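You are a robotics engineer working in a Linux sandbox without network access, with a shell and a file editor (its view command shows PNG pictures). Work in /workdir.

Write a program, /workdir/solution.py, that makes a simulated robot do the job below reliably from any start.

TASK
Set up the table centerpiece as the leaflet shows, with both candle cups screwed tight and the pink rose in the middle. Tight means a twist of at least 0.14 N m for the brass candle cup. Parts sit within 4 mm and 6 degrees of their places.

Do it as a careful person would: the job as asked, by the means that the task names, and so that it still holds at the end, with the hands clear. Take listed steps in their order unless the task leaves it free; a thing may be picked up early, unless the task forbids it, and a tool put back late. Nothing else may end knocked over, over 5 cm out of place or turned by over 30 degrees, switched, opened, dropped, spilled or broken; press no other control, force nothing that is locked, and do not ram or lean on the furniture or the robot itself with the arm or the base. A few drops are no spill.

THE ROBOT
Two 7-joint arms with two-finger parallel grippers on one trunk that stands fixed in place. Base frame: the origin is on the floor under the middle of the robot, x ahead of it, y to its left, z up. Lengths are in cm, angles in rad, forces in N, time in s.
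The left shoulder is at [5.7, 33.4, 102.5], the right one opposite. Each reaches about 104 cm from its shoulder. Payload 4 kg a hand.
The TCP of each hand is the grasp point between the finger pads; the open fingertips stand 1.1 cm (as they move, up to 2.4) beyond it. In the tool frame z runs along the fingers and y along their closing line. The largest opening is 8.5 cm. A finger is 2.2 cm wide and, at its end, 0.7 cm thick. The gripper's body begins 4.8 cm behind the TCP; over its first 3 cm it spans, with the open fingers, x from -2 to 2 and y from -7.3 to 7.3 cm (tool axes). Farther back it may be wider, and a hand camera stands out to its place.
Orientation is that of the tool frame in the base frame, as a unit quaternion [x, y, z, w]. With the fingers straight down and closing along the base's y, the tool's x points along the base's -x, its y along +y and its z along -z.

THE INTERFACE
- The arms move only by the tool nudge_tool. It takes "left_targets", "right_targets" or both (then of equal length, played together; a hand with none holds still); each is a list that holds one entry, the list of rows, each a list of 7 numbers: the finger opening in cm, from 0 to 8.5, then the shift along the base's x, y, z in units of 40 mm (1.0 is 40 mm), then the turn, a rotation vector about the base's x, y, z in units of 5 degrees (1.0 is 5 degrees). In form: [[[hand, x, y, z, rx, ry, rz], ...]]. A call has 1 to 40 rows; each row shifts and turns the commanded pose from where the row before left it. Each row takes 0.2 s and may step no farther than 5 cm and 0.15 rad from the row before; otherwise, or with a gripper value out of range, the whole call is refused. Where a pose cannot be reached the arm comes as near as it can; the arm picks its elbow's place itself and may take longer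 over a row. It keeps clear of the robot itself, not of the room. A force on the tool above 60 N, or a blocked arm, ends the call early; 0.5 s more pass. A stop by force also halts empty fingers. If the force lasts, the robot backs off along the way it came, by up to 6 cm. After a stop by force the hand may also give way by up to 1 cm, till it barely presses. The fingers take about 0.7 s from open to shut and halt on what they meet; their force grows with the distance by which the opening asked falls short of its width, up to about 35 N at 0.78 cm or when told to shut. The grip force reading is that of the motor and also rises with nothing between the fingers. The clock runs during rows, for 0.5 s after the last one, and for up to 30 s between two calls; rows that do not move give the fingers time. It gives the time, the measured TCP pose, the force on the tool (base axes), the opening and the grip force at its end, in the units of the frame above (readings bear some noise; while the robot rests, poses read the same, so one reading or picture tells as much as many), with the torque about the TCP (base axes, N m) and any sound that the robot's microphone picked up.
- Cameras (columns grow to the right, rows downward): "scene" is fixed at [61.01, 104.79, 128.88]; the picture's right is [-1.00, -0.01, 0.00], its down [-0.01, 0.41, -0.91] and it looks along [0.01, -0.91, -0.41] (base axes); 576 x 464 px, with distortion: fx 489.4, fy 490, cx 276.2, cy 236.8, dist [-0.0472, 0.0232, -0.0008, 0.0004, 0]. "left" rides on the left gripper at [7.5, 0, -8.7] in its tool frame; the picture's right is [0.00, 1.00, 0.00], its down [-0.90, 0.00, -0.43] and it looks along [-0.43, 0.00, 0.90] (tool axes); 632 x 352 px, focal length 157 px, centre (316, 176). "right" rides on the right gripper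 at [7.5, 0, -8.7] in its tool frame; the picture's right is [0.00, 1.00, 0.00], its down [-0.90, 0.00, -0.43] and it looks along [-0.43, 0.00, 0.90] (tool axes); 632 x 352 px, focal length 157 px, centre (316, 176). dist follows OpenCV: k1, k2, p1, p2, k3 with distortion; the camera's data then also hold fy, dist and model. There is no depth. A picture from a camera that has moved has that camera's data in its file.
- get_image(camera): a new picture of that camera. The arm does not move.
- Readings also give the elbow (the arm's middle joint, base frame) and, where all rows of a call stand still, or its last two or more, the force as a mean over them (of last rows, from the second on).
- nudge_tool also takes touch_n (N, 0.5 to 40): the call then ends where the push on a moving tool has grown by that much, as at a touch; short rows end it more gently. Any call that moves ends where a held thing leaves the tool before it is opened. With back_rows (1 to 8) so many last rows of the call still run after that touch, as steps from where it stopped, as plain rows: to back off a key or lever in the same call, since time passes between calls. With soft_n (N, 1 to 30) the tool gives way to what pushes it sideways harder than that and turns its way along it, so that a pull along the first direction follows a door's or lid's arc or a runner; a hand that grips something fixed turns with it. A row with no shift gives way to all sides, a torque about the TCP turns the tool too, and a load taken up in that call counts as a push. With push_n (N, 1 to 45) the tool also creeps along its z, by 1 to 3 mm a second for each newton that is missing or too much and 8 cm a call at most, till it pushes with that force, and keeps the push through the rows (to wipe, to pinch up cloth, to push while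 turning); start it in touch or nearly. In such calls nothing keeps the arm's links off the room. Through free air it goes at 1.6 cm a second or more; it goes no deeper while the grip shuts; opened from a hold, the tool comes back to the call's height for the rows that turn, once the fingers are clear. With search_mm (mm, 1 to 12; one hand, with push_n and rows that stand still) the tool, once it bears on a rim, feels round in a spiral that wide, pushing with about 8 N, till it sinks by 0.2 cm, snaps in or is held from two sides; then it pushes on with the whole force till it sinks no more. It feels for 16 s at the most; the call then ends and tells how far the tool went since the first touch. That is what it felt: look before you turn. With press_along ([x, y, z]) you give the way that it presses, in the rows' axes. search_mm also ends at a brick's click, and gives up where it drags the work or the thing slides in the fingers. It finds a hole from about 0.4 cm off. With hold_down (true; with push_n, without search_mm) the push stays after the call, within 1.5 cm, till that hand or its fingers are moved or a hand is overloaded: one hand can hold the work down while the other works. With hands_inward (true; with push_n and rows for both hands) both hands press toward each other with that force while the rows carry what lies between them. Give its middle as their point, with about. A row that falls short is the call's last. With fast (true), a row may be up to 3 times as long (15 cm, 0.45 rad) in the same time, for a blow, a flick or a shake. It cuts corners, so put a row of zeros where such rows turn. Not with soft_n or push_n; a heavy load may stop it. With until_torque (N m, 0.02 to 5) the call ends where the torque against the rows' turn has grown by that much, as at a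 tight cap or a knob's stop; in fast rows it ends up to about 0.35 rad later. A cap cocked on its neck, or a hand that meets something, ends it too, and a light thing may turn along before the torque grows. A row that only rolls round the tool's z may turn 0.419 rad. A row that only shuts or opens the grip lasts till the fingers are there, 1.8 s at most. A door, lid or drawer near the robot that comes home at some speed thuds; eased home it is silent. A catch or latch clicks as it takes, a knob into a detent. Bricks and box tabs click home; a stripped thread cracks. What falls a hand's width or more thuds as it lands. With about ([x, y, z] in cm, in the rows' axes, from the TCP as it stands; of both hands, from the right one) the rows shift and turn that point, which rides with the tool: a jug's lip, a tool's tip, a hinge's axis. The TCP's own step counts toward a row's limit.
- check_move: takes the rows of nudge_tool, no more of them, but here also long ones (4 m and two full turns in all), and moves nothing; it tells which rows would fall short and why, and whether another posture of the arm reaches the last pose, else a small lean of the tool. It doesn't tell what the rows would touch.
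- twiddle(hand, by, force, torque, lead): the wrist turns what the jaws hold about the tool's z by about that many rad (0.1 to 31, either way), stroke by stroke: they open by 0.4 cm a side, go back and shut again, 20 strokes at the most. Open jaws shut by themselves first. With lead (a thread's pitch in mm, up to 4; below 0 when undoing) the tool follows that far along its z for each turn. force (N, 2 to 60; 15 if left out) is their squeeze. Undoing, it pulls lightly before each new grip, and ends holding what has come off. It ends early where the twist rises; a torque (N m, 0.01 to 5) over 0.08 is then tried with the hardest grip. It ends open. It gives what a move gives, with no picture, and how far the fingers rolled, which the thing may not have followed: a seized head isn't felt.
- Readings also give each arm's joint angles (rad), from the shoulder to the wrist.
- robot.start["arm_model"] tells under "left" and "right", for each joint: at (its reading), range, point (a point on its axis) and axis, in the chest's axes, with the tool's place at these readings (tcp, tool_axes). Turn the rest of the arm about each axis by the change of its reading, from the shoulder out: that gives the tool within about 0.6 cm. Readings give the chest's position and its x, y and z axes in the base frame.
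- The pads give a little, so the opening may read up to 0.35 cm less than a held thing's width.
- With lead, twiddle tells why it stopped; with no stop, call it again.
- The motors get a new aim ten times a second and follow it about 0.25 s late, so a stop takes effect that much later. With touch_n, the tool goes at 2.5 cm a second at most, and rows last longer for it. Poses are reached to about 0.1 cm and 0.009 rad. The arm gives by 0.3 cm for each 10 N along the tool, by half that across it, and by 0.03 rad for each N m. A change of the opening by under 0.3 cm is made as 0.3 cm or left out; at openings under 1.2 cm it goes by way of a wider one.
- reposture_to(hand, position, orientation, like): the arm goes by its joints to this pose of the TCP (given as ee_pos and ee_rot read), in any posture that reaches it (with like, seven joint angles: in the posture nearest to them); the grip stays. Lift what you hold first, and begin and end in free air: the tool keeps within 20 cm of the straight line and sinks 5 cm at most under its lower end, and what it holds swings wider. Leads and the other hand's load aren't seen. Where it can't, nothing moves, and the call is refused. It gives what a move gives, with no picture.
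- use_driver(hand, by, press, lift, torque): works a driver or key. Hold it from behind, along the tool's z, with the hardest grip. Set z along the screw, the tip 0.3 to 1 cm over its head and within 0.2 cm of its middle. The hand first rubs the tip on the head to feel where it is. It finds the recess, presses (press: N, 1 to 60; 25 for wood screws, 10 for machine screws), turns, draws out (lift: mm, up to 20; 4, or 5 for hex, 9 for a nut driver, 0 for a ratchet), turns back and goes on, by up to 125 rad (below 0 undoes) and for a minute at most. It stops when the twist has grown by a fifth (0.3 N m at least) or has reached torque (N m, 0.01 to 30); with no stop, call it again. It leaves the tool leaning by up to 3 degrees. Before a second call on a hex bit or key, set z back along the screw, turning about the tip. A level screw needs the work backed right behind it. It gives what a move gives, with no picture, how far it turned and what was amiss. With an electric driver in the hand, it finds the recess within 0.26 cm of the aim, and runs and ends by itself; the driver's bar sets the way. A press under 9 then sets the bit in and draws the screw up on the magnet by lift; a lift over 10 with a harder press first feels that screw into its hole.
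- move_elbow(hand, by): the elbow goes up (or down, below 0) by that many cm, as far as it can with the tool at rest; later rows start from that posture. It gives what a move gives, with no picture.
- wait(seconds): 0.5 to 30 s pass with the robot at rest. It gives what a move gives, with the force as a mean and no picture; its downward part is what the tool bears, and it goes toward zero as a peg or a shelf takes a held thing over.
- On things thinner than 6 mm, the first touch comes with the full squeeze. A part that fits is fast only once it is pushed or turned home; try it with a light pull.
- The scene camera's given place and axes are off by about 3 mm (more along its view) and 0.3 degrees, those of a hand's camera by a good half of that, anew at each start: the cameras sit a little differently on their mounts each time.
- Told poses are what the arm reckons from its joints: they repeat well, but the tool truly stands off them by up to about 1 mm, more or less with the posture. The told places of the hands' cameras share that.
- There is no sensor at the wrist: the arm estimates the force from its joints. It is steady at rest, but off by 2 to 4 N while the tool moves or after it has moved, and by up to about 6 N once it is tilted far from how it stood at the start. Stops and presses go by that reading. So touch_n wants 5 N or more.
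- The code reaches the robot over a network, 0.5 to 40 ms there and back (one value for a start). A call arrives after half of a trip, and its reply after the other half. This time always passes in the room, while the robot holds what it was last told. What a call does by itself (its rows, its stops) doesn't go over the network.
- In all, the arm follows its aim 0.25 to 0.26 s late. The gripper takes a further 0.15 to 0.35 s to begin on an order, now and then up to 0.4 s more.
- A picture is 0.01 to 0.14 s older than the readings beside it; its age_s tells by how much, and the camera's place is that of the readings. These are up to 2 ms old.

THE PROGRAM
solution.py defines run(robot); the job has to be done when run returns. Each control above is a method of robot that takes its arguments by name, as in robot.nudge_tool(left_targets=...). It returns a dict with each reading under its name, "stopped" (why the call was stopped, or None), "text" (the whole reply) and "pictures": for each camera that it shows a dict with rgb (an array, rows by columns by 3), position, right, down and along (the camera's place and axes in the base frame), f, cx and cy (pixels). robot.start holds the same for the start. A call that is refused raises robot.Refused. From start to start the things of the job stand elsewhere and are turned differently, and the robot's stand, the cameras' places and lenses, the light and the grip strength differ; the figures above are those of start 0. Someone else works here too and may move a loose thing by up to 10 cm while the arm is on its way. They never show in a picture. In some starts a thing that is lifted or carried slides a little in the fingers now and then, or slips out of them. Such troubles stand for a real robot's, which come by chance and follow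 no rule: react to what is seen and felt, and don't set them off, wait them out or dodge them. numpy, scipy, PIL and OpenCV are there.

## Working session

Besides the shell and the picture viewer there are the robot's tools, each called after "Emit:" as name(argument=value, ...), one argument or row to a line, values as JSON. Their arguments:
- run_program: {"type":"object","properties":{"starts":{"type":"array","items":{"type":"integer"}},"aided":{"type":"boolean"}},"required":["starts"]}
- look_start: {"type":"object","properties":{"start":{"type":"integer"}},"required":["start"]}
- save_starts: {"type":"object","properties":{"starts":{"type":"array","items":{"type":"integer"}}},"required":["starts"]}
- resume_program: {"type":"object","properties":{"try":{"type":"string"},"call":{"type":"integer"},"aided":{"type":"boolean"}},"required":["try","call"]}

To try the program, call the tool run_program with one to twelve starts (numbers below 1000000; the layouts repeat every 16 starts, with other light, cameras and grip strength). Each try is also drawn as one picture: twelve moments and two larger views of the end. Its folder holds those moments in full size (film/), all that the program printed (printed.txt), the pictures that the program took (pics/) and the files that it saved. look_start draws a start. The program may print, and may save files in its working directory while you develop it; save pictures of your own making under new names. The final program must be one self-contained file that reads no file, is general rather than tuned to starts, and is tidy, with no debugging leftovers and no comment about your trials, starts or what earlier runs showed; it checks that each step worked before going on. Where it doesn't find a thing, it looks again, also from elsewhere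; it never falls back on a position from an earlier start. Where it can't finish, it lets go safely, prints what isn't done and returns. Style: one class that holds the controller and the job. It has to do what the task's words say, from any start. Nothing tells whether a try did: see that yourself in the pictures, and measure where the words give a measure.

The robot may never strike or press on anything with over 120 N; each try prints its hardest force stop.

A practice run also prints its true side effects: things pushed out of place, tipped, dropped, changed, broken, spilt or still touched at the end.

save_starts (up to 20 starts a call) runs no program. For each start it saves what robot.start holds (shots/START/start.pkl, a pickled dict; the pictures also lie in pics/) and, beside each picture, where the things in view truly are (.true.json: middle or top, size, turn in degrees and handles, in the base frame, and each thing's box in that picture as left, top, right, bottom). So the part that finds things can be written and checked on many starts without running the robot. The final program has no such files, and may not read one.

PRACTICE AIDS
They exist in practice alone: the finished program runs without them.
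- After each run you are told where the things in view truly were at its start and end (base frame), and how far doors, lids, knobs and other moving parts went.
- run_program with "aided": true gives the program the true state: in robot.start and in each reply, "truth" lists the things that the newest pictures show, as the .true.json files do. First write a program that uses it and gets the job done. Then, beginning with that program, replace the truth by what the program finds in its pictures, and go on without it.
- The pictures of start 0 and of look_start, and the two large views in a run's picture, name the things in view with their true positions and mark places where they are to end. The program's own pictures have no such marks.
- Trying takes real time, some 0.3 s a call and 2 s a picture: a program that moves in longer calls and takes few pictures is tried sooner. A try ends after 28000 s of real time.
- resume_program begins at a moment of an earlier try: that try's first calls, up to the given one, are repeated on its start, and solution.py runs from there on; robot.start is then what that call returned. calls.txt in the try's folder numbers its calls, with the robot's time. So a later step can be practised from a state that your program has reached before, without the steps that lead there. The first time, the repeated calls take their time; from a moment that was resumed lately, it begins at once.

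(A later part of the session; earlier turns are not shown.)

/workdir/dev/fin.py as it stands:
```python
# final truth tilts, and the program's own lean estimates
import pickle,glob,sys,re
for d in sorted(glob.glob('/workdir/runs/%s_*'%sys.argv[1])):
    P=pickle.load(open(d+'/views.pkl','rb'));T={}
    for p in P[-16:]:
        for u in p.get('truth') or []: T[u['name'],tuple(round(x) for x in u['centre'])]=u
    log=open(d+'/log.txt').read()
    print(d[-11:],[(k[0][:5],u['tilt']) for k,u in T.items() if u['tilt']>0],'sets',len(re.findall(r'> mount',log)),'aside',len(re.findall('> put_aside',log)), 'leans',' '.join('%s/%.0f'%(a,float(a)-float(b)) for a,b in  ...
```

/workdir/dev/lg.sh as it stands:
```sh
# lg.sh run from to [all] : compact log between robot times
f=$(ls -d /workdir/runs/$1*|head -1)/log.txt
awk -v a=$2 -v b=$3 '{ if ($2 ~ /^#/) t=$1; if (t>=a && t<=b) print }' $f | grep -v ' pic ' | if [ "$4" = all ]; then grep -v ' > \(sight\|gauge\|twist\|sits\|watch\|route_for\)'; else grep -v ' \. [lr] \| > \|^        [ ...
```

Emit:
run_program(
  starts=[16,17,18,19,20,21,22,23,25,26,28,31],
  aided=true,
)

```text
start 16: the program ran to its end; ended at 870 s after 530 calls; force stops 0; side effects: none; picture: runs/036_start16/film.png
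truly, at the start (base frame, cm): centerpiece base middle [69.8, 19.5, 76.2], turned -136.0 degrees; glass tube vase middle [78.2, 41.9, 78.4], turned -158.0 degrees; white silk rose middle [39.0, 12.1, 75.2], turned 118.0 degrees; glass tube vase middle [88.4, 17.8, 78.4], turned -162.0 degrees; pink silk rose middle [66.5, -6.1, 75.2], turned -159.0 degrees; glass tube vase middle [91.6, 48.4, 78.4], turned 101.0 degrees; white silk rose middle [48.7, 1.1, 83.4], turned -57.0 degrees; red taper candle middle [97.6, 31.8, 82.7], turned -135.0 degrees; red taper candle middle [58.4, -9.1, 82.7], turned -137.0 degrees; brass candle cup middle [66.5, 33.9, 75.8], turned 83.0 degrees; brass candle cup middle [57.6, 21.6, 75.8], turned -134.0 degrees; rose holder middle [51.2, -1.5, 75.8], turned -137.0 degrees
truly, at the end (base frame, cm): centerpiece base middle [69.9, 19.6, 76.2], turned -136.0 degrees; glass tube vase middle [64.8, 14.9, 79.6], turned 174.0 degrees; white silk rose middle [65.3, 14.7, 84.6], turned 72.0 degrees; glass tube vase middle [69.8, 19.6, 79.6], turned -165.0 degrees; pink silk rose middle [70.1, 19.2, 84.6], turned 23.0 degrees; glass tube vase middle [74.9, 24.5, 79.6], turned 61.0 degrees; white silk rose middle [75.4, 24.6, 84.6], turned -117.0 degrees; red taper candle middle [58.7, 9.0, 86.6], turned -176.0 degrees; red taper candle middle [81.1, 30.3, 86.6], turned -45.0 degrees; brass candle cup middle [81.1, 30.3, 79.5], turned 114.0 degrees; brass candle cup middle [58.6, 9.0, 79.5], turned -162.0 degrees; rose holder middle [51.3, -1.5, 75.8], turned -137.0 degrees
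The centerpiece is set up.
t=870 calls=530

start 17: the program ran to its end; ended at 973 s after 586 calls; force stops 0; side effects: none; picture: runs/036_start17/film.png
truly, at the start (base frame, cm): centerpiece base middle [67.3, 8.5, 76.2], turned -135.0 degrees; glass tube vase middle [67.2, 31.7, 78.4], turned -79.0 degrees; white silk rose middle [39.7, 6.3, 75.2], turned -66.0 degrees; glass tube vase middle [101.8, 25.2, 78.4], turned 49.0 degrees; pink silk rose middle [69.6, -6.2, 75.8], turned -21.0 degrees; glass tube vase middle [79.7, 6.9, 78.4], turned 57.0 degrees; white silk rose middle [48.1, -11.8, 83.4], turned -60.0 degrees; red taper candle middle [96.7, 18.2, 82.7], turned -137.0 degrees; red taper candle middle [57.1, -22.6, 82.7], turned -140.0 degrees; brass candle cup middle [72.5, -5.7, 75.8], turned 46.0 degrees; brass candle cup middle [60.6, 15.6, 75.8], turned -152.0 degrees; rose holder middle [50.4, -14.5, 75.8], turned -140.0 degrees
truly, at the end (base frame, cm): centerpiece base middle [67.4, 8.6, 76.2], turned -135.0 degrees; glass tube vase middle [62.4, 3.6, 79.6], turned -105.0 degrees; white silk rose middle [62.6, 3.1, 84.6], turned 43.0 degrees; glass tube vase middle [72.3, 13.5, 79.6], turned 21.0 degrees; pink silk rose middle [67.7, 8.1, 84.6], turned 96.0 degrees; glass tube vase middle [67.4, 8.6, 79.6], turned 66.0 degrees; white silk rose middle [72.7, 13.1, 84.6], turned -17.0 degrees; red taper candle middle [56.3, -2.3, 86.6], turned -129.0 degrees; red taper candle middle [78.4, 19.4, 86.6], turned -60.0 degrees; brass candle cup middle [78.4, 19.5, 79.5], turned 116.0 degrees; brass candle cup middle [56.3, -2.3, 79.5], turned 170.0 degrees; rose holder middle [50.4, -14.5, 75.8], turned -140.0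 degrees
Setback: the rose is no longer where it was.
The centerpiece is set up.
t=973 calls=585

start 18: the program ran to its end; ended at 1358 s after 829 calls; force stops 0; side effects: none; picture: runs/036_start18/film.png
truly, at the start (base frame, cm): centerpiece base middle [65.4, 21.2, 76.2], turned -132.0 degrees; glass tube vase middle [94.8, 46.4, 78.4], turned -92.0 degrees; white silk rose middle [40.2, 21.2, 75.0], turned 55.0 degrees; glass tube vase middle [60.1, 42.7, 78.4], turned -85.0 degrees; pink silk rose middle [44.0, -2.0, 75.2], turned -129.0 degrees; glass tube vase middle [68.8, 47.4, 78.4], turned -121.0 degrees; white silk rose middle [60.5, 5.5, 77.1], turned 79.0 degrees; red taper candle middle [92.6, 32.0, 82.7], turned -139.0 degrees; red taper candle middle [55.2, -3.5, 82.7], turned -135.0 degrees; brass candle cup middle [79.0, 20.0, 75.8], turned 74.0 degrees; brass candle cup middle [65.2, 38.6, 75.8], turned -157.0 degrees; rose holder middle [47.7, 3.9, 75.8], turned -135.0 degrees
truly, at the end (base frame, cm): centerpiece base middle [65.3, 21.2, 76.2], turned -132.0 degrees; glass tube vase middle [70.0, 26.4, 79.6], turned -93.0 degrees; white silk rose middle [70.5, 26.4, 84.6], turned 118.0 degrees; glass tube vase middle [65.3, 21.2, 79.6], turned -108.0 degrees; pink silk rose middle [65.6, 20.8, 84.6], turned 39.0 degrees; glass tube vase middle [60.7, 16.0, 79.6], turned -150.0 degrees; white silk rose middle [60.9, 15.5, 84.6], turned -122.0 degrees; red taper candle middle [54.9, 9.7, 86.6], turned -176.0 degrees; red taper candle middle [75.7, 32.7, 86.6], turned -74.0 degrees; brass candle cup middle [54.9, 9.7, 79.5], turned 54.0 degrees; brass candle cup middle [75.7, 32.8, 79.5], turned -162.0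 degrees
Setback: the cup slipped out of the fingers.
Setback: the rose is no longer where it was.
Setback: the fingers did not close on the cup.
Setback: the rose is no longer where it was.
The centerpiece is set up.
t=1358 calls=829

start 19: the program ran to its end; ended at 895 s after 534 calls; force stops 0; side effects: none; picture: runs/036_start19/film.png
truly, at the start (base frame, cm): centerpiece base middle [65.7, 12.0, 76.2], turned -137.0 degrees; glass tube vase middle [72.6, 45.0, 78.4], turned 6.0 degrees; white silk rose middle [45.3, 4.2, 75.2], turned 13.0 degrees; glass tube vase middle [85.7, 41.0, 78.4], turned -75.0 degrees; pink silk rose middle [53.0, -20.9, 75.2], turned -117.0 degrees; glass tube vase middle [72.6, 33.8, 78.4], turned -113.0 degrees; white silk rose middle [64.5, -12.7, 75.2], turned 119.0 degrees; red taper candle middle [91.2, 22.3, 82.7], turned -135.0 degrees; red taper candle middle [51.6, -14.1, 82.7], turned -135.0 degrees; brass candle cup middle [77.8, 9.5, 75.8], turned 116.0 degrees; brass candle cup middle [48.3, 12.4, 75.8], turned -155.0 degrees; rose holder middle [44.2, -6.7, 75.8], turned -135.0 degrees
truly, at the end (base frame, cm): centerpiece base middle [65.7, 11.9, 76.2], turned -137.0 degrees; glass tube vase middle [65.8, 11.9, 79.6], turned -22.0 degrees; white silk rose middle [71.1, 16.3, 84.6], turned -170.0 degrees; glass tube vase middle [70.8, 16.7, 79.6], turned -90.0 degrees; pink silk rose middle [66.3, 12.0, 84.6], turned 83.0 degrees; glass tube vase middle [60.6, 7.1, 79.6], turned -140.0 degrees; white silk rose middle [61.1, 7.0, 84.6], turned 14.0 degrees; red taper candle middle [54.5, 1.3, 86.6], turned -164.0 degrees; red taper candle middle [77.0, 22.7, 86.6], turned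 -91.0 degrees; brass candle cup middle [77.0, 22.6, 79.5], turned -179.0 degrees; brass candle cup middle [54.5, 1.3, 79.5], turned -124.0 degrees; rose holder middle [44.2, -6.7, 75.8], turned -135.0 degrees
The centerpiece is set up.
t=894 calls=534

start 20: the program ran to its end; ended at 1228 s after 758 calls; force stops 0; side effects: none; picture: runs/036_start20/film.png
truly, at the start (base frame, cm): centerpiece base middle [64.3, 26.2, 76.2], turned -135.0 degrees; glass tube vase middle [80.8, 21.1, 78.4], turned -82.0 degrees; white silk rose middle [32.7, 24.6, 75.2], turned 127.0 degrees; glass tube vase middle [53.7, 38.5, 78.4], turned -115.0 degrees; pink silk rose middle [59.9, 6.9, 75.2], turned -99.0 degrees; glass tube vase middle [69.2, 49.9, 78.4], turned -129.0 degrees; white silk rose middle [42.8, 7.0, 83.4], turned -60.0 degrees; red taper candle middle [90.8, 40.2, 82.7], turned -134.0 degrees; red taper candle middle [52.0, -3.7, 82.7], turned -140.0 degrees; brass candle cup middle [96.3, 53.0, 75.8], turned 80.0 degrees; brass candle cup middle [47.6, 26.9, 75.8], turned -161.0 degrees; rose holder middle [45.2, 4.3, 75.8], turned -140.0 degrees
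truly, at the end (base frame, cm): centerpiece base middle [64.2, 26.1, 76.2], turned -135.0 degrees; glass tube vase middle [69.2, 31.0, 79.6], turned -73.0 degrees; white silk rose middle [59.2, 21.6, 84.6], turned 63.0 degrees; glass tube vase middle [64.2, 26.1, 79.6], turned -129.0 degrees; pink silk rose middle [64.7, 26.2, 84.6], turned 105.0 degrees; glass tube vase middle [59.3, 21.1, 79.6], turned -158.0 degrees; white silk rose middle [69.3, 30.5, 84.6], turned 11.0 degrees; red taper candle middle [53.3, 15.1, 86.6], turned 174.0 degrees; red taper candle middle [75.1, 37.0, 86.6], turned -107.0 degrees; brass candle cup middle [75.2, 37.1, 79.5], turned 124.0 degrees; brass candle cup middle [53.3, 15.1, 79.5], turned -164.0 degrees
The centerpiece is set up.
t=1228 calls=758

start 21: the program ran to its end; ended at 1221 s after 744 calls; force stops 0; side effects: none; picture: runs/036_start21/film.png
truly, at the start (base frame, cm): centerpiece base middle [62.0, 24.6, 76.2], turned -135.0 degrees; glass tube vase middle [92.2, 41.7, 78.4], turned -106.0 degrees; white silk rose middle [34.2, 19.0, 75.2], turned -77.0 degrees; glass tube vase middle [52.4, 35.6, 78.4], turned 150.0 degrees; pink silk rose middle [54.8, 0.1, 75.2], turned 168.0 degrees; glass tube vase middle [78.6, 23.0, 78.4], turned 62.0 degrees; white silk rose middle [37.4, 5.6, 83.4], turned -45.0 degrees; red taper candle middle [90.0, 32.3, 82.7], turned -136.0 degrees; red taper candle middle [49.0, -2.5, 82.7], turned -125.0 degrees; brass candle cup middle [69.7, 13.5, 75.8], turned -66.0 degrees; brass candle cup middle [45.3, 28.3, 75.8], turned -114.0 degrees; rose holder middle [40.4, 3.6, 75.8], turned -125.0 degrees; centerpiece leaflet middle [76.5, -5.1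, 87.3], turned -132.0 degrees
truly, at the end (base frame, cm): centerpiece base middle [62.0, 24.6, 76.2], turned -134.0 degrees; glass tube vase middle [66.9, 29.6, 79.6], turned -156.0 degrees; white silk rose middle [67.2, 30.0, 84.6], turned 171.0 degrees; glass tube vase middle [61.9, 24.6, 79.6], turned 148.0 degrees; pink silk rose middle [61.8, 24.0, 84.6], turned 13.0 degrees; glass tube vase middle [57.1, 19.6, 79.6], turned 60.0 degrees; white silk rose middle [57.3, 19.1, 84.6], turned -11.0 degrees; red taper candle middle [72.8, 35.7, 86.6], turned -138.0 degrees; red taper candle middle [51.1, 13.4, 86.6], turned -127.0 degrees; brass candle cup middle [72.8, 35.6, 79.5], turned -20.0 degrees; brass candle cup middle [51.1, 13.5, 79.5], turned -118.0 degrees
Setback: the right arm fell short.
Setback: the right arm fell short.
Setback: the right arm fell short.
The centerpiece is set up.
t=1221 calls=744

start 22: the program ran to its end; ended at 900 s after 546 calls; force stops 0; side effects: none; picture: runs/036_start22/film.png
truly, at the start (base frame, cm): centerpiece base middle [68.4, 9.8, 76.2], turned -136.0 degrees; glass tube vase middle [91.4, 11.4, 78.4], turned 20.0 degrees; white silk rose middle [36.1, 3.0, 75.1], turned 78.0 degrees; glass tube vase middle [70.4, 32.3, 78.4], turned -152.0 degrees; pink silk rose middle [67.6, -25.4, 75.2], turned 45.0 degrees; glass tube vase middle [60.2, 29.2, 78.4], turned -133.0 degrees; white silk rose middle [68.2, -3.7, 75.2], turned -39.0 degrees; red taper candle middle [91.4, 21.4, 82.7], turned -142.0 degrees; red taper candle middle [56.7, -18.8, 82.7], turned -134.0 degrees; brass candle cup middle [50.9, 12.9, 75.8], turned 121.0 degrees; brass candle cup middle [48.0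, 4.5, 75.8], turned 14.0 degrees; rose holder middle [49.1, -11.5, 75.8], turned -134.0 degrees; vase holder middle [85.0, 29.7, 75.8], turned -142.0 degrees
truly, at the end (base frame, cm): centerpiece base middle [68.0, 9.5, 76.2], turned -137.0 degrees; glass tube vase middle [73.1, 14.3, 79.6], turned 42.0 degrees; white silk rose middle [73.6, 14.3, 84.6], turned 84.0 degrees; glass tube vase middle [62.9, 4.6, 79.6], turned -180.0 degrees; pink silk rose middle [68.5, 9.3, 84.6], turned 41.0 degrees; glass tube vase middle [68.0, 9.4, 79.6], turned -151.0 degrees; white silk rose middle [63.3, 4.5, 84.6], turned 86.0 degrees; red taper candle middle [79.2, 20.1, 86.6], turned -135.0 degrees; red taper candle middle [56.7, -1.1, 86.6], turned -114.0 degrees; brass candle cup middle [79.2, 20.1, 79.5], turned 178.0 degrees; brass candle cup middle [56.7, -1.2, 79.5], turned -100.0 degrees; rose holder middle [49.1, -11.6, 75.8], turned -134.0 degrees
The centerpiece is set up.
t=900 calls=546

start 23: the program ran to its end; ended at 1038 s after 643 calls; force stops 0; side effects: none; picture: runs/036_start23/film.png
truly, at the start (base frame, cm): centerpiece base middle [56.5, 23.8, 76.2], turned -119.0 degrees; glass tube vase middle [74.5, 19.1, 78.4], turned 128.0 degrees; white silk rose middle [28.7, 11.9, 83.4], turned -127.0 degrees; glass tube vase middle [77.9, 23.2, 78.4], turned 95.0 degrees; pink silk rose middle [65.3, 9.6, 75.2], turned -63.0 degrees; glass tube vase middle [91.6, 27.4, 78.4], turned 14.0 degrees; white silk rose middle [54.9, -9.3, 75.2], turned 23.0 degrees; red taper candle middle [84.9, 34.1, 82.7], turned -162.0 degrees; red taper candle middle [45.5, -0.8, 82.7], turned -127.0 degrees; brass candle cup middle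 [46.8, 33.7, 75.8], turned -51.0 degrees; brass candle cup middle [36.0, 25.8, 75.8], turned 49.0 degrees; rose holder middle [37.1, 5.6, 75.8], turned -127.0 degrees
truly, at the end (base frame, cm): centerpiece base middle [56.4, 23.8, 76.2], turned -119.0 degrees; glass tube vase middle [53.0, 17.7, 79.6], turned 117.0 degrees; white silk rose middle [60.1, 29.4, 84.6], turned 126.0 degrees; glass tube vase middle [59.9, 29.9, 79.6], turned 72.0 degrees; pink silk rose middle [56.7, 23.4, 84.6], turned 28.0 degrees; glass tube vase middle [56.4, 23.9, 79.6], turned -45.0 degrees; white silk rose middle [53.1, 17.2, 84.6], turned 12.0 degrees; red taper candle middle [48.8, 10.3, 86.6], turned 103.0 degrees; red taper candle middle [64.0, 37.3, 86.6], turned -66.0 degrees; brass candle cup middle [64.0, 37.3, 79.5], turned -27.0 degrees; brass candle cup middle [48.8, 10.3, 79.5], turned 85.0 degrees
Setback: the cup is no longer where it was.
The centerpiece is set up.
t=1038 calls=643

start 25: the program ran to its end; ended at 992 s after 595 calls; force stops 0; side effects: none; picture: runs/036_start25/film.png
truly, at the start (base frame, cm): centerpiece base middle [71.4, 12.0, 76.2], turned -135.0 degrees; glass tube vase middle [65.3, 35.3, 78.4], turned 118.0 degrees; white silk rose middle [42.0, 0.0, 83.4], turned -132.0 degrees; glass tube vase middle [59.7, 23.5, 78.4], turned 79.0 degrees; pink silk rose middle [70.2, -3.1, 75.2], turned -21.0 degrees; glass tube vase middle [69.7, 37.0, 78.4], turned -55.0 degrees; white silk rose middle [63.1, -5.7, 77.1], turned 22.0 degrees; red taper candle middle [107.5, 20.2, 82.7], turned -125.0 degrees; red taper candle middle [57.7, -14.1, 82.7], turned -132.0 degrees; brass candle cup middle [71.0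, 25.1, 75.8], turned 69.0 degrees; brass candle cup middle [52.3, 10.7, 75.8], turned 49.0 degrees; rose holder middle [49.9, -7.1, 75.8], turned -132.0 degrees
truly, at the end (base frame, cm): centerpiece base middle [71.4, 12.0, 76.2], turned -135.0 degrees; glass tube vase middle [71.4, 12.0, 79.6], turned 103.0 degrees; white silk rose middle [76.9, 16.7, 84.6], turned -62.0 degrees; glass tube vase middle [66.5, 7.0, 79.6], turned 64.0 degrees; pink silk rose middle [72.0, 11.9, 84.6], turned 102.0 degrees; glass tube vase middle [76.4, 17.0, 79.6], turned -82.0 degrees; white silk rose middle [67.0, 6.8, 84.6], turned 23.0 degrees; red taper candle middle [82.4, 23.1, 86.6], turned -128.0 degrees; red taper candle middle [60.4, 1.0, 86.6], turned -123.0 degrees; brass candle cup middle [60.5, 1.1, 79.5], turned 64.0 degrees; brass candle cup middle [82.4, 23.0, 79.5], turned 131.0 degrees; rose holder middle [49.9, -7.1, 75.8], turned -132.0 degrees
Setback: the rose is no longer where it was.
The centerpiece is set up.
t=992 calls=594

start 26: the program ran to its end; ended at 972 s after 588 calls; force stops 0; side effects: none; picture: runs/036_start26/film.png
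truly, at the start (base frame, cm): centerpiece base middle [64.3, 12.0, 76.2], turned -135.0 degrees; glass tube vase middle [74.3, 49.4, 78.4], turned 178.0 degrees; white silk rose middle [29.5, 1.0, 74.8], turned 137.0 degrees; glass tube vase middle [83.7, 12.4, 78.4], turned -154.0 degrees; pink silk rose middle [60.9, -8.5, 75.2], turned -5.0 degrees; glass tube vase middle [96.9, 31.0, 78.4], turned 165.0 degrees; white silk rose middle [47.6, -1.2, 82.8], turned 103.0 degrees; red taper candle middle [90.5, 24.7, 82.7], turned -135.0 degrees; red taper candle middle [51.6, -14.1, 82.7], turned -135.0 degrees; brass candle cup middle [64.4, 39.5, 75.8], turned 135.0 degrees; brass candle cup middle [40.1, 12.9, 75.8], turned -159.0 degrees; rose holder middle [44.2, -6.7, 75.8], turned -135.0 degrees
truly, at the end (base frame, cm): centerpiece base middle [64.3, 12.1, 76.2], turned -135.0 degrees; glass tube vase middle [59.3, 7.2, 79.6], turned 140.0 degrees; white silk rose middle [69.4, 16.6, 84.6], turned 88.0 degrees; glass tube vase middle [64.2, 12.1, 79.6], turned -158.0 degrees; pink silk rose middle [64.4, 11.6, 84.6], turned 68.0 degrees; glass tube vase middle [69.2, 17.1, 79.6], turned 174.0 degrees; white silk rose middle [59.4, 6.6, 84.6], turned 99.0 degrees; red taper candle middle [53.3, 1.1, 86.6], turned 174.0 degrees; red taper candle middle [75.2, 23.0, 86.6], turned -90.0 degrees; brass candle cup middle [53.3, 1.2, 79.5], turned 48.0 degrees; brass candle cup middle [75.2, 23.1, 79.5], turned 114.0 degrees; rose holder middle [44.2, -6.7, 75.8], turned -135.0 degrees
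The centerpiece is set up.
t=972 calls=588

start 28: the program ran to its end; ended at 892 s after 552 calls; force stops 0; side effects: none; picture: runs/036_start28/film.png
truly, at the start (base frame, cm): centerpiece base middle [64.3, 4.9, 76.2], turned -135.0 degrees; glass tube vase middle [86.1, 7.6, 78.4], turned -30.0 degrees; white silk rose middle [36.6, -6.3, 83.4], turned -135.0 degrees; glass tube vase middle [62.6, 22.8, 78.4], turned -35.0 degrees; pink silk rose middle [45.8, -26.5, 74.6], turned 78.0 degrees; glass tube vase middle [70.2, -1.2, 78.4], turned -152.0 degrees; white silk rose middle [41.6, -11.3, 83.4], turned -55.0 degrees; red taper candle middle [90.5, 17.7, 82.7], turned -135.0 degrees; red taper candle middle [51.6, -21.2, 82.7], turned -135.0 degrees; brass candle cup middle [47.4, 17.2, 75.8], turned -97.0 degrees; brass candle cup middle [43.6, 7.7, 75.8], turned 33.0 degrees; rose holder middle [44.2, -13.8, 75.8], turned -135.0 degrees
truly, at the end (base frame, cm): centerpiece base middle [64.3, 5.0, 76.2], turned -135.0 degrees; glass tube vase middle [69.3, 9.9, 79.6], turned -33.0 degrees; white silk rose middle [59.7, -0.4, 84.6], turned -79.0 degrees; glass tube vase middle [64.3, 4.9, 79.6], turned -50.0 degrees; pink silk rose middle [64.6, 4.4, 84.6], turned 102.0 degrees; glass tube vase middle [59.4, 0.0, 79.6], turned -144.0 degrees; white silk rose middle [69.6, 9.5, 84.6], turned 15.0 degrees; red taper candle middle [53.4, -6.0, 86.6], turned -174.0 degrees; red taper candle middle [75.3, 15.9, 86.6], turned -66.0 degrees; brass candle cup middle [53.4, -6.0, 79.5], turned -88.0 degrees; brass candle cup middle [75.3, 15.9, 79.5], turned 55.0 degrees; rose holder middle [44.2, -13.8, 75.8], turned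 -135.0 degrees
The centerpiece is set up.
t=892 calls=551

start 31: the program ran to its end; ended at 889 s after 543 calls; force stops 0; side effects: none; picture: runs/036_start31/film.png
truly, at the start (base frame, cm): centerpiece base middle [67.9, 8.5, 76.2], turned -135.0 degrees; glass tube vase middle [84.1, 43.0, 78.4], turned 122.0 degrees; white silk rose middle [32.6, -8.4, 74.0], turned -177.0 degrees; glass tube vase middle [79.8, 10.3, 78.4], turned -11.0 degrees; pink silk rose middle [50.1, -12.8, 83.4], turned -95.0 degrees; glass tube vase middle [59.8, 22.5, 78.4], turned -153.0 degrees; white silk rose middle [45.1, -7.8, 83.4], turned -55.0 degrees; red taper candle middle [94.0, 21.2, 82.7], turned -135.0 degrees; red taper candle middle [55.2, -17.7, 82.7], turned -135.0 degrees; brass candle cup middle [63.7, 16.1, 75.8], turned 129.0 degrees; brass candle cup middle [40.0, 9.0, 75.8], turned -85.0 degrees; rose holder middle [47.7, -10.3, 75.8], turned -135.0 degrees
truly, at the end (base frame, cm): centerpiece base middle [67.9, 8.5, 76.2], turned -135.0 degrees; glass tube vase middle [67.9, 8.5, 79.6], turned 81.0 degrees; white silk rose middle [73.3, 13.5, 84.6], turned 116.0 degrees; glass tube vase middle [72.8, 13.4, 79.6], turned -14.0 degrees; pink silk rose middle [68.1, 8.0, 84.6], turned -74.0 degrees; glass tube vase middle [62.9, 3.5, 79.6], turned -169.0 degrees; white silk rose middle [63.3, 3.2, 84.6], turned -22.0 degrees; red taper candle middle [56.9, -2.5, 86.6], turned -128.0 degrees; red taper candle middle [78.8, 19.5, 86.6], turned -162.0 degrees; brass candle cup middle [78.9, 19.4, 79.5], turned -174.0 degrees; brass candle cup middle [56.9, -2.5, 79.5], turned -52.0 degrees; rose holder middle [47.7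, -10.2, 75.8], turned -135.0 degrees
The centerpiece is set up.
t=890 calls=543
```

```bash
cd /workdir; python dev/fin.py 036; sh dev/lg.sh 036_start21 0 2000 | grep -B3 -A1 "fell short" | cut -c1-200 | head -40
```

```text
036_start16 [('white', 3), ('pink ', 3), ('white', 4)] sets 10 aside 0 leans 4.5/4 3.4/3 3.1/3 3.1/3 3.2/3 4.3/4
036_start17 [('white', 3), ('pink ', 5), ('white', 4)] sets 10 aside 0 leans 3.9/4 2.8/3 3.2/3 4.4/4 3.9/5 4.2/5 3.0/3 4.6/4
036_start18 [('white', 4), ('pink ', 3), ('white', 5)] sets 12 aside 2 leans 4.2/4 6.4/6 5.5/7 4.0/4 5.3/5 3.0/3 3.6/3 4.3/5 4.4/4
036_start19 [('white', 3), ('pink ', 5), ('white', 3)] sets 10 aside 0 leans 5.0/5 3.0/3 4.6/3 4.0/3 3.6/3 5.0/5
036_start20 [('white', 7), ('pink ', 3), ('white', 5)] sets 16 aside 1 leans 3.8/3 6.5/7 5.7/7 4.5/5 5.7/7 6.5/7 6.3/7 6.0/7 5.0/7 6.8/7 4.7/5 3.5/3
036_start21 [('white', 3), ('pink ', 5), ('white', 4)] sets 13 aside 0 leans 3.9/3 3.6/4 3.9/5 4.2/5 3.6/4 3.7/3
036_start22 [('white', 4), ('pink ', 3), ('white', 4)] sets 10 aside 0 leans 3.8/4 3.6/4 3.9/3 3.4/3 4.1/4 4.6/4
036_start23 [('white', 3), ('pink ', 4), ('white', 4)] sets 12 aside 0 leans 5.6/4 3.1/4 3.2/4 5.0/5 5.9/5 4.0/4 3.9/4 3.3/3 3.3/3 3.7/4 3.8/4
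036_start25 [('white', 4), ('pink ', 3), ('white', 3)] sets 10 aside 1 leans 3.1/3 3.6/4 4.5/3 3.6/3 4.0/4 3.6/3
036_start26 [('white', 2), ('pink ', 4), ('white', 4)] sets 11 aside 0 leans 6.9/7 3.3/4 3.4/4 2.4/2 3.5/2 4.5/4 3.7/4
036_start28 [('white', 3), ('pink ', 6), ('white', 3)] sets 10 aside 0 leans 4.9/6 3.6/3 2.9/3 3.2/3 3.7/3 4.9/6
036_start31 [('white', 3), ('pink ', 5), ('white', 4)] sets 10 aside 0 leans 2.9/3 3.8/4 4.3/5 4.6/5 3.9/4 3.3/3
 567.3 #308 < watch True
 567.3 #311 < gauge False candle@[72.94 35.78 95.36] t0.1 ERR[0.04 0.08 0.16] -0.9 sup0.89 h8.2 t60 | seen candle@[73. 35.83 95.36] t1.0 ERR[0.1 0.13 0.16] -0.0 sup-1.00 | base@[62.09 24.63 76.23] t0.
 571.8 #316 < gauge False candle@[72.96 35.7 89.93] t0.1 ERR[0.06 0.1 0.13] -0.9 sup0.90 h8.2 t60 | seen candle@[73.03 35.75 89.93] t0.9 ERR[0.13 0.15 0.13] -0.1 sup-1.00 | base@[62.09 24.63 76.23] t0
 580.0 #319 ! mount RuntimeError('the right arm fell short') 
 649.4 #371 < sits True tube@[57.15 19.61 79.55] t0.4 ERR[0.05 0.01 -0.05] 0.4 sup0.63
--
 676.7 #378 < watch True
 676.7 #381 < gauge False candle@[72.85 35.7 95.25] t0.9 ERR[0.15 0.1 0.15] -0.1 sup0.89 h8.3 t59 | seen candle@[72.85 35.7 95.25] t0.9 ERR[0.15 0.1 0.15] -0.1 sup-1.00 | base@[62.1 24.59 76.23] t0.0 
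 681.1 #386 < gauge False candle@[72.94 35.69 89.95] t0.2 ERR[0.14 0.09 0.15] 0.2 sup0.89 h8.2 t59 | seen candle@[72.96 35.69 89.95] t0.3 ERR[0.16 0.09 0.15] 0.3 sup-1.00 | base@[62.1 24.59 76.23] t0.
 689.1 #389 ! mount RuntimeError('the right arm fell short') 
 758.3 #438 < sits True tube@[57.17 19.61 79.56] t0.3 ERR[0.07 0.01 -0.04] 0.3 sup0.64
--
 786.3 #445 < watch True
 786.3 #448 < gauge True candle@[72.84 35.65 95.14] t2.1 ERR[0.14 0.15 0.14] 0.1 sup0.89 h8.2 t57 | seen candle@[72.84 35.65 95.14] t2.1 ERR[0.14 0.15 0.14] 0.1 sup-1.00 | base@[62.08 24.6 76.23] t0.0
 790.1 #453 < gauge False candle@[72.94 35.68 89.91] t0.2 ERR[0.14 0.08 0.11] 0.2 sup0.91 h8.3 t57 | seen candle@[72.94 35.69 89.91] t0.1 ERR[0.14 0.09 0.11] 0.1 sup-1.00 | base@[62.08 24.6 76.23] t0.
 799.1 #456 ! mount RuntimeError('the right arm fell short') 
 865.0 #505 < sits True tube@[57.2 19.59 79.56] t0.3 ERR[0.1 -0.01 -0.04] 0.3 sup0.57
```

```bash
cd /workdir && sh dev/lg.sh 036_start18 0 620 | grep -v "< watch\|< route_for" | cut -c1-170; for s in 17 25 23; do sh dev/lg.sh 036_start$s 0 2000 | grep -B2 "! sight" | cut -c1-200; done
```

```text
 63.6 #48 < survey True
 63.6 #48 < choose left cup@[65.15 38.55 75.87] t0.0 ERR[-0.05 -0.05 0.07] 0.0 sup0.93 -> 15.5 h2.8 t15 c1.3 arc120
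 81.8 #52 < sight cup@[65.25 38.58 75.86] t0.0 ERR[0.05 -0.02 0.06] 0.0 sup0.90
 83.3 #55 < sight cup@[65.28 38.58 75.86] t0.0 ERR[0.08 -0.02 0.06] 0.0 sup0.88
 91.3 #60 ! pick RuntimeError('the cup slipped out of the fingers') 
 149.9 #106 < survey True
 149.9 #106 < choose left cup@[66.88 40.22 76.17] t48.6 ERR[-0.02 0.02 -0.03] 0.6 sup0.69 -> 15.5 h3.1 t40 c3.0 arc60
 170.7 #110 < sight cup@[66.99 40.22 76.17] t48.6 ERR[0.09 0.02 -0.03] 0.6 sup0.93
 172.2 #113 < sight cup@[66.95 40.2 76.18] t48.6 ERR[0.05 -0. -0.02] 0.6 sup0.96
 192.7 #126 < gauge False cup@[75.68 32.78 86.84] t0.0 ERR[0.08 0.08 0.14] -3.0 sup0.74 h3.0 t40 | seen cup@[75.6 32.7 86.84] t1.8 ERR[-0. -0. 0.14] -1.2 sup-1.00 | base@
 196.4 #131 < gauge False cup@[75.7 32.73 81.77] t0.0 ERR[0.1 0.03 0.27] -3.0 sup0.64 h2.8 t40 | seen cup@[75.63 32.67 81.77] t2.7 ERR[0.03 -0.03 0.27] -0.3 sup-1.00 | ba
 343.5 #186 < screw turns 3.07
 348.2 #192 < sits True cup@[75.69 32.75 79.47] t0.8 ERR[-0.01 -0.05 -0.03] 0.8 sup0.67
 348.2 #192 < choose left rose@[60.46 5.58 77.08] t71.2 ERR[0.06 -0.02 -0.02] 0.2 sup0.86 -> None h8.5 t72 c6.8 arc0
 361.0 #197 < sight rose@[60.36 5.64 77.09] t71.2 ERR[-0.04 0.04 -0.01] 0.2 sup0.81
 362.5 #200 < sight rose@[60.36 5.68 77.1] t71.2 ERR[-0.04 0.08 0.] 0.2 sup0.80
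 384.1 #213 ! sight RuntimeError('the rose is no longer where it was') rose@[53.73 31.77 75.22] t83.7 ERR[0.23 -0.83 0.02] -0.3 sup0.13
 384.1 #213 ! put_aside RuntimeError('the rose is no longer where it was') 
 437.5 #256 < sits True cup@[75.66 32.81 79.53] t0.3 ERR[-0.04 0.01 0.03] 0.3 sup0.73
 437.5 #256 < survey True
 437.5 #256 < choose left cup@[79.04 20.01 75.88] t0.0 ERR[0.04 0.01 0.08] 0.0 sup0.90 -> -15.5 h2.8 t15 c0.6 arc120
 457.8 #260 < sight cup@[79.01 20.01 75.88] t0.0 ERR[0.01 0.01 0.08] 0.0 sup0.85
 459.4 #263 < sight cup@[79.01 20.03 75.88] t0.0 ERR[0.01 0.03 0.08] 0.0 sup0.88
 467.8 #268 ! pick RuntimeError('the fingers did not close on the cup') 
 523.6 #311 < sits True cup@[75.66 32.78 79.51] t0.3 ERR[-0.04 -0.02 0.01] 0.3 sup0.74
 523.6 #311 < survey True
 523.6 #311 < choose left cup@[73.67 15.36 75.89] t0.0 ERR[-0.03 -0.04 0.09] 0.0 sup0.86 -> -15.5 h2.8 t15 c1.2 arc120
 542.0 #314 < sight cup@[73.72 15.37 75.89] t0.0 ERR[0.02 -0.03 0.09] 0.0 sup0.88
 543.5 #317 < sight cup@[73.7 15.37 75.89] t0.0 ERR[-0. -0.03 0.09] 0.0 sup0.90
 568.6 #335 < gauge False cup@[54.92 9.57 86.72] t0.1 ERR[0.02 0.07 0.02] 0.1 sup0.65 h2.8 t15 | seen cup@[54.9 9.52 86.72] t2.4 ERR[0. 0.02 0.02] 2.4 sup-1.00 | base@[65
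 572.2 #340 < gauge False cup@[55.1 9.53 81.63] t0.0 ERR[-0. 0.03 0.13] 0.0 sup0.72 h2.8 t15 | seen cup@[55.12 9.46 81.63] t0.5 ERR[0.02 -0.04 0.13] 0.5 sup-1.00 | base@[
 771.1 #447 < sits True rose@[62.64 3.03 84.72] t2.8 ERR[0.04 -0.07 0.12] -0.2 sup0.77
 771.1 #447 < choose left rose@[69.68 -6.39 75.8] t88.7 ERR[1.28 -1.49 0.6] 4.7 sup0.87 -> 0.0 h12.0 t94 c1.6 arc0
 791.6 #456 ! sight RuntimeError('the rose is no longer where it was') rose@[69.68 -6.39 75.8] t88.7 ERR[1.28 -1.49 0.6] 4.7 sup0.14
 269.6 #141 < sight rose@[63.13 -5.61 77.04] t71.2 ERR[0.03 0.09 -0.06] 0.2 sup0.77
 277.7 #146 < route_for_held None c0.2 arc0
 299.0 #159 ! sight RuntimeError('the rose is no longer where it was') rose@[49.24 12.52 75.19] t84.0 ERR[-0.26 0.62 -0.01] 0.0 sup0.32
 216.8 #106 < choose left cup@[46.78 33.78 75.87] t0.0 ERR[-0.02 0.08 0.07] 0.0 sup0.92 -> -15.5 h2.6 t0 c0.4 arc180
 230.0 #111 < sight cup@[46.78 33.71 75.86] t0.0 ERR[-0.02 0.01 0.06] 0.0 sup0.97
 231.4 #114 ! sight RuntimeError('the cup is no longer where it was') cup@[46.78 33.71 75.86] t0.0 ERR[-4.92 -0.49 0.06] 0.0 sup0.05
```

```bash
cd /workdir && sh dev/lg.sh 036_start21 560 582 all | cut -c1-170;  sh dev/lg.sh 036_start21 880 960 all | grep -v gauge | cut -c1-170 | head -30
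```

```text
 561.8 #305 . l reposture_to [57.17 74.21 99.82] w4.03 F [-0.6 0.5 1.] T [-0.01 -0.14 0.07] 
 564.2 #306 . l reposture_to [62.25 64.78 94.11] w4.03 F [-0.6 2.2 2.1] T [-0.2 0.24 0.05] 
 566.6 #307 . l reposture_to [56.49 47.66 90.71] w4.03 F [1.9 5.9 -0.4] T [-0.24 0.14 -0.63] 
 567.3 #308 . l 1 [56.5 47.66 90.71] w4.03 F [1.5 5.6 -0.3] T [-0.19 0.16 -0.55] 
 567.3 #308 < watch True
 567.3 #311 < gauge False candle@[72.94 35.78 95.36] t0.1 ERR[0.04 0.08 0.16] -0.9 sup0.89 h8.2 t60 | seen candle@[73. 35.83 95.36] t1.0 ERR[0.1 0.13 0.16] -0.0 sup-1.00 
 570.5 #312 . r 4 {'touch_n': 9} [72.11 34.9 93.37] w1.80 F [1.2 0. 0.5] T [0.12 0.23 0.04] 
 571.8 #313 . r 4 {'touch_n': 9} [72.19 34.9 91.38] w1.80 F [1.3 1.2 1.5] T [-0.21 0.21 -0.13] 
 571.8 #316 < gauge False candle@[72.96 35.7 89.93] t0.1 ERR[0.06 0.1 0.13] -0.9 sup0.90 h8.2 t60 | seen candle@[73.03 35.75 89.93] t0.9 ERR[0.13 0.15 0.13] -0.1 sup-1.00
 573.1 #317 . r 2 {'touch_n': 9} [72.16 34.91 90.73] w1.80 F [1.3 0.4 2.] T [-0.22 0.2 -0.05] 
 578.3 #318 . r 23 {'touch_n': 7} [72.2 34.96 88.22] w1.80 F [-2.1 -1.9 6.] T [-0.14 -0.1 -0.1] 
 580.0 #319 . r 6 {'touch_n': 7} [72.21 34.97 88.22] w1.80 F [-1.2 -1.4 11.2] T [-0.23 -0.12 -0.09] 
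 580.0 #319 ! mount RuntimeError('the right arm fell short') 
 580.0 #319 > survey 
 580.9 #320 . l 1 [56.49 47.76 90.76] w4.03 F [1.2 5.5 -0.3] T [-0.22 0.06 -0.52] 
 882.7 #507 . l 20 [47.19 25.92 92.81] w4.03 F [-0.9 5.1 -2.1] T [-0.73 -0.01 0.17] 
 882.7 #507 < watch True
 885.1 #511 . r 4 {'touch_n': 9} [51.04 12.53 93.18] w1.80 F [2.6 2.4 0.7] T [-0.13 0.26 0.27] 
 886.3 #512 . r 3 {'touch_n': 9} [51.05 12.62 91.5] w1.80 F [0.3 2.3 0.1] T [-0.06 -0.08 0.03] 
 887.6 #516 . r 2 {'touch_n': 9} [51.01 12.52 90.74] w1.80 F [-0.2 2.6 -0.8] T [0.09 -0.16 -0.09] 
 892.3 #517 . r 22 {'touch_n': 7} [50.96 12.56 88.26] w1.80 F [1.9 3.2 2.1] T [-0.34 0.08 0.17] stopped in row 21 (right hand): the force on the tool change 
 892.3 #517 > let_go 
 893.6 #518 . r 2 [50.96 12.56 88.25] w3.77 F [1.7 2.6 1.2] T [-0.35 0.08 0.18] 
 895.5 #519 . r 6 [50.25 7.76 91.75] w3.77 F [0.6 3.2 -2.3] T [0.25 -0.11 0.05] 
 896.4 #520 . r 2 [50.26 7.68 96.7] w3.77 F [2. 0.9 -1.2] T [0.16 0.11 0.17] 
 896.4 #523 < sits True candle@[51.22 13.46 86.62] t0.1 ERR[0.12 0.06 0.02] 0.1 sup0.91
 896.4 #523 > choose candle
 896.4 #523 < choose left candle@[90.02 32.39 82.71] t0.0 ERR[0.02 0.09 0.01] 0.0 sup0.97 -> -15.5 h9.4 t45 c0.2 arc0
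 896.4 #523 > pick 
 901.6 #524 . r 18 [41.97 -29.97 107.02] w3.77 F [-0.3 2.7 0.6] T [-0.27 0. -0.06] 
 902.6 #525 . l 2 [47.21 25.97 92.8] w3.72 F [-1.2 5.2 -2.4] T [-0.72 -0.04 0.17] 
 906.6 #526 . l 16 [84.89 32.3 96.81] w3.72 F [1. -0.6 -1.] T [0.22 -0.18 0.22] 
 906.6 #528 < sight candle@[90.06 32.41 82.71] t0.0 ERR[0.06 0.11 0.01] 0.0 sup0.98
 908.0 #529 . l 4 [84.91 32.45 89.89] w3.72 F [-1.8 0.9 2.9] T [-0.03 -0.01 0.02] 
 908.0 #531 < sight candle@[90.06 32.43 82.7] t0.1 ERR[0.06 0.13 0.] 0.1 sup0.96
 909.0 #532 . l 2 [86.05 32.44 88.63] w3.72 F [-2.3 -1.4 0.1] T [0.1 -0.32 0.25] 
 911.3 #533 . l 9 {'touch_n': 9} [89.17 32.41 85.62] w3.72 F [-1.3 0.5 2.7] T [0.01 0.04 0.23] 
 912.8 #534 . l 2 [89.17 32.42 85.63] w1.75 F [-1.3 0.7 3.] T [0.01 0.02 0.22] 
 914.5 #535 . l 6 [89.19 32.38 89.72] w1.75 F [-2.4 -0.8 0.3] T [0.19 -0.28 0.09] 
 915.8 #536 . l 4 [89.16 32.47 94.57] w1.75 F [-2. 0.7 -1.3] T [-0.02 -0.36 -0.01] 
 915.8 #536 < route_for_held -15.5 c0.1 arc0
 915.8 #536 > mount 
 918.2 #537 . l 9 [72.06 35.71 98.19] w1.75 F [-1.8 0.3 -1.4] T [0.11 -0.39 0.15] 
 919.5 #538 . r 2 [41.89 -30.12 111.86] w3.77 F [1.5 0.5 -0.8] T [0.13 0.3 0.21] 
 922.5 #539 . r reposture_to [62.08 -31.93 113.54] w3.77 F [-3.6 -0.8 -0.9] T [0.31 -0.56 0.06] 
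```

```bash
cd /workdir && sh dev/lg.sh 036_start20 640 1228 | grep -E "choose|sits \w+ rose|gauge" | sed 's/| seen.*//' | cut -c1-150
```

```text
 675.5 #388 < gauge True rose@[63.8 25.93 99.41] t0.3 ERR[0. -0.27 0.21] 0.3 sup0.68 h11.9 t84 
 679.8 #393 < gauge False rose@[64.25 25.95 93.95] t0.2 ERR[0.05 -0.25 0.15] 0.2 sup0.67 h11.9 t84 
 693.6 #402 < sits True rose@[64.74 25.9 84.73] t3.8 ERR[0.04 -0.3 0.13] 0.8 sup0.92
 693.6 #402 < choose left rose@[32.7 24.46 75.12] t83.4 ERR[0. -0.14 -0.08] -0.6 sup0.86 -> 7.0 h12.0 t84 c2.2 arc0
 746.9 #430 < gauge False rose@[69.1 30.83 99.26] t0.9 ERR[0. -0.17 0.06] 0.9 sup0.61 h12.0 t84 
 750.7 #435 < gauge False rose@[69.07 30.84 93.9] t0.0 ERR[0.07 -0.26 0.] -1.0 sup0.58 h12.0 t84 
 764.2 #444 < sits True rose@[69.58 30.43 84.61] t6.5 ERR[-0.02 -0.17 0.01] -0.5 sup0.71 RESET
 764.2 #444 < choose left rose@[42.76 6.78 83.48] t1.2 ERR[-0.04 -0.22 0.08] 0.2 sup0.80 -> -7.0 h12.0 t84 c3.1 arc0
 794.2 #461 < gauge False rose@[59.32 20.95 99.29] t0.6 ERR[-0.08 -0.05 -0.01] 0.6 sup0.70 h12.0 t84 
 798.1 #466 < gauge False rose@[59.26 20.9 93.98] t0.1 ERR[-0.14 0. 0.08] 0.1 sup0.73 h12.0 t84 
 811.6 #475 < sits True rose@[58.82 21.55 84.7] t5.7 ERR[-0.18 -0.05 0.1] -1.3 sup0.72 RESET
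 811.6 #475 < choose left rose@[69.58 30.43 84.61] t6.5 ERR[-0.02 -0.27 0.01] -0.5 sup0.71 -> None h12.0 t84 c0.9 arc0
 859.1 #500 < choose left rose@[58.82 21.55 84.7] t5.7 ERR[-0.18 -0.05 0.1] -1.3 sup0.72 -> 7.0 h12.0 t84 c1.9 arc0
 898.0 #521 < gauge True rose@[69.24 30.7 99.17] t1.8 ERR[0.04 -0.2 -0.03] 0.8 sup0.64 h12.1 t82 
 901.7 #526 < gauge False rose@[69.17 30.87 93.9] t0.2 ERR[0.07 -0.23 0.] -0.8 sup0.65 h12.1 t82 
 915.5 #535 < sits True rose@[69.3 30.26 84.68] t4.5 ERR[0. -0.24 0.08] -0.5 sup0.65
 915.5 #535 < choose left rose@[60.45 41.85 75.21] t83.4 ERR[0.05 0.05 0.01] -0.6 sup0.85 -> -7.0 h12.0 t84 c2.2 arc0
 953.9 #557 < gauge False rose@[59.35 20.96 99.12] t0.6 ERR[-0.05 -0.04 0.02] -0.4 sup0.71 h12.1 t84 
 957.7 #562 < gauge False rose@[59.28 20.85 93.91] t0.4 ERR[-0.12 -0.05 0.01] 0.4 sup0.76 h12.1 t84 
 971.4 #571 < sits True rose@[59.18 21.69 84.68] t5.7 ERR[-0.12 -0.01 0.08] -1.3 sup0.68 RESET
 971.4 #571 < choose left rose@[59.18 21.69 84.68] t5.7 ERR[-0.12 -0.01 0.08] -1.3 sup0.68 -> -7.0 h12.0 t84 c4.1 arc0
 994.5 #588 < gauge True rose@[59.3 20.9 99.28] t1.7 ERR[-0.1 -0. 0.08] -0.3 sup0.64 h11.9 t83 
 998.6 #593 < gauge False rose@[59.31 20.79 93.89] t0.3 ERR[-0.09 -0.11 -0.01] 0.3 sup0.72 h12.1 t82 
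1012.2 #602 < sits True rose@[58.69 20.8 84.69] t6.5 ERR[-0.11 -0.1 0.09] -0.5 sup0.77 RESET
1012.2 #602 < choose left rose@[58.69 20.8 84.69] t6.5 ERR[-0.11 -0.1 0.09] -0.5 sup0.77 -> -7.0 h12.0 t84 c3.1 arc0
1054.8 #629 < gauge False rose@[59.32 20.86 99.17] t0.9 ERR[-0.08 -0.04 0.07] -0.1 sup0.69 h12.0 t83 
1058.7 #634 < gauge False rose@[59.31 20.86 93.9] t0.4 ERR[-0.19 -0.04 0.] 0.4 sup0.69 h12.1 t83 
1072.1 #643 < sits True rose@[58.69 21.35 84.75] t6.3 ERR[-0.11 -0.05 0.15] -0.7 sup0.67 RESET
1072.1 #643 < choose left rose@[58.69 21.35 84.75] t6.3 ERR[-0.11 -0.05 0.15] -0.7 sup0.67 -> -7.0 h12.0 t84 c3.3 arc0
1096.1 #660 < gauge False rose@[59.29 20.77 99.14] t0.5 ERR[-0.11 -0.03 0.14] -0.5 sup0.70 h12.1 t84 
1100.0 #665 < gauge False rose@[59.45 20.74 93.92] t0.4 ERR[-0.05 -0.06 0.02] -0.6 sup0.74 h12.1 t84 
1113.7 #674 < sits True rose@[59.14 21.65 84.71] t6.0 ERR[-0.06 -0.05 0.11] -1.0 sup0.77 RESET
1113.7 #674 < choose left rose@[59.14 21.65 84.71] t6.0 ERR[-0.06 -0.05 0.11] -1.0 sup0.77 -> -7.0 h12.0 t84 c4.2 arc0
1144.8 #696 < gauge True rose@[59.37 20.67 99.15] t1.2 ERR[-0.03 -0.03 0.05] 0.2 sup0.67 h12.1 t83 
1148.7 #701 < gauge False rose@[59.26 20.75 93.91] t0.2 ERR[-0.14 -0.05 0.01] 0.2 sup0.73 h12.2 t83 
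1162.2 #710 < sits True rose@[59.03 21.62 84.68] t5.0 ERR[-0.17 0.02 0.08] -2.0 sup0.70
1228.0 #758 < sits True rose@[59.14 21.44 84.73] t6.8 ERR[-0.06 -0.16 0.13] -0.2 sup0.78
1228.0 #758 < sits True rose@[69.29 30.31 84.77] t4.7 ERR[-0.01 -0.19 0.17] -0.3 sup0.69
1228.0 #758 < sits True rose@[64.72 26.06 84.78] t3.5 ERR[0.02 -0.14 0.18] 0.5 sup0.81
```

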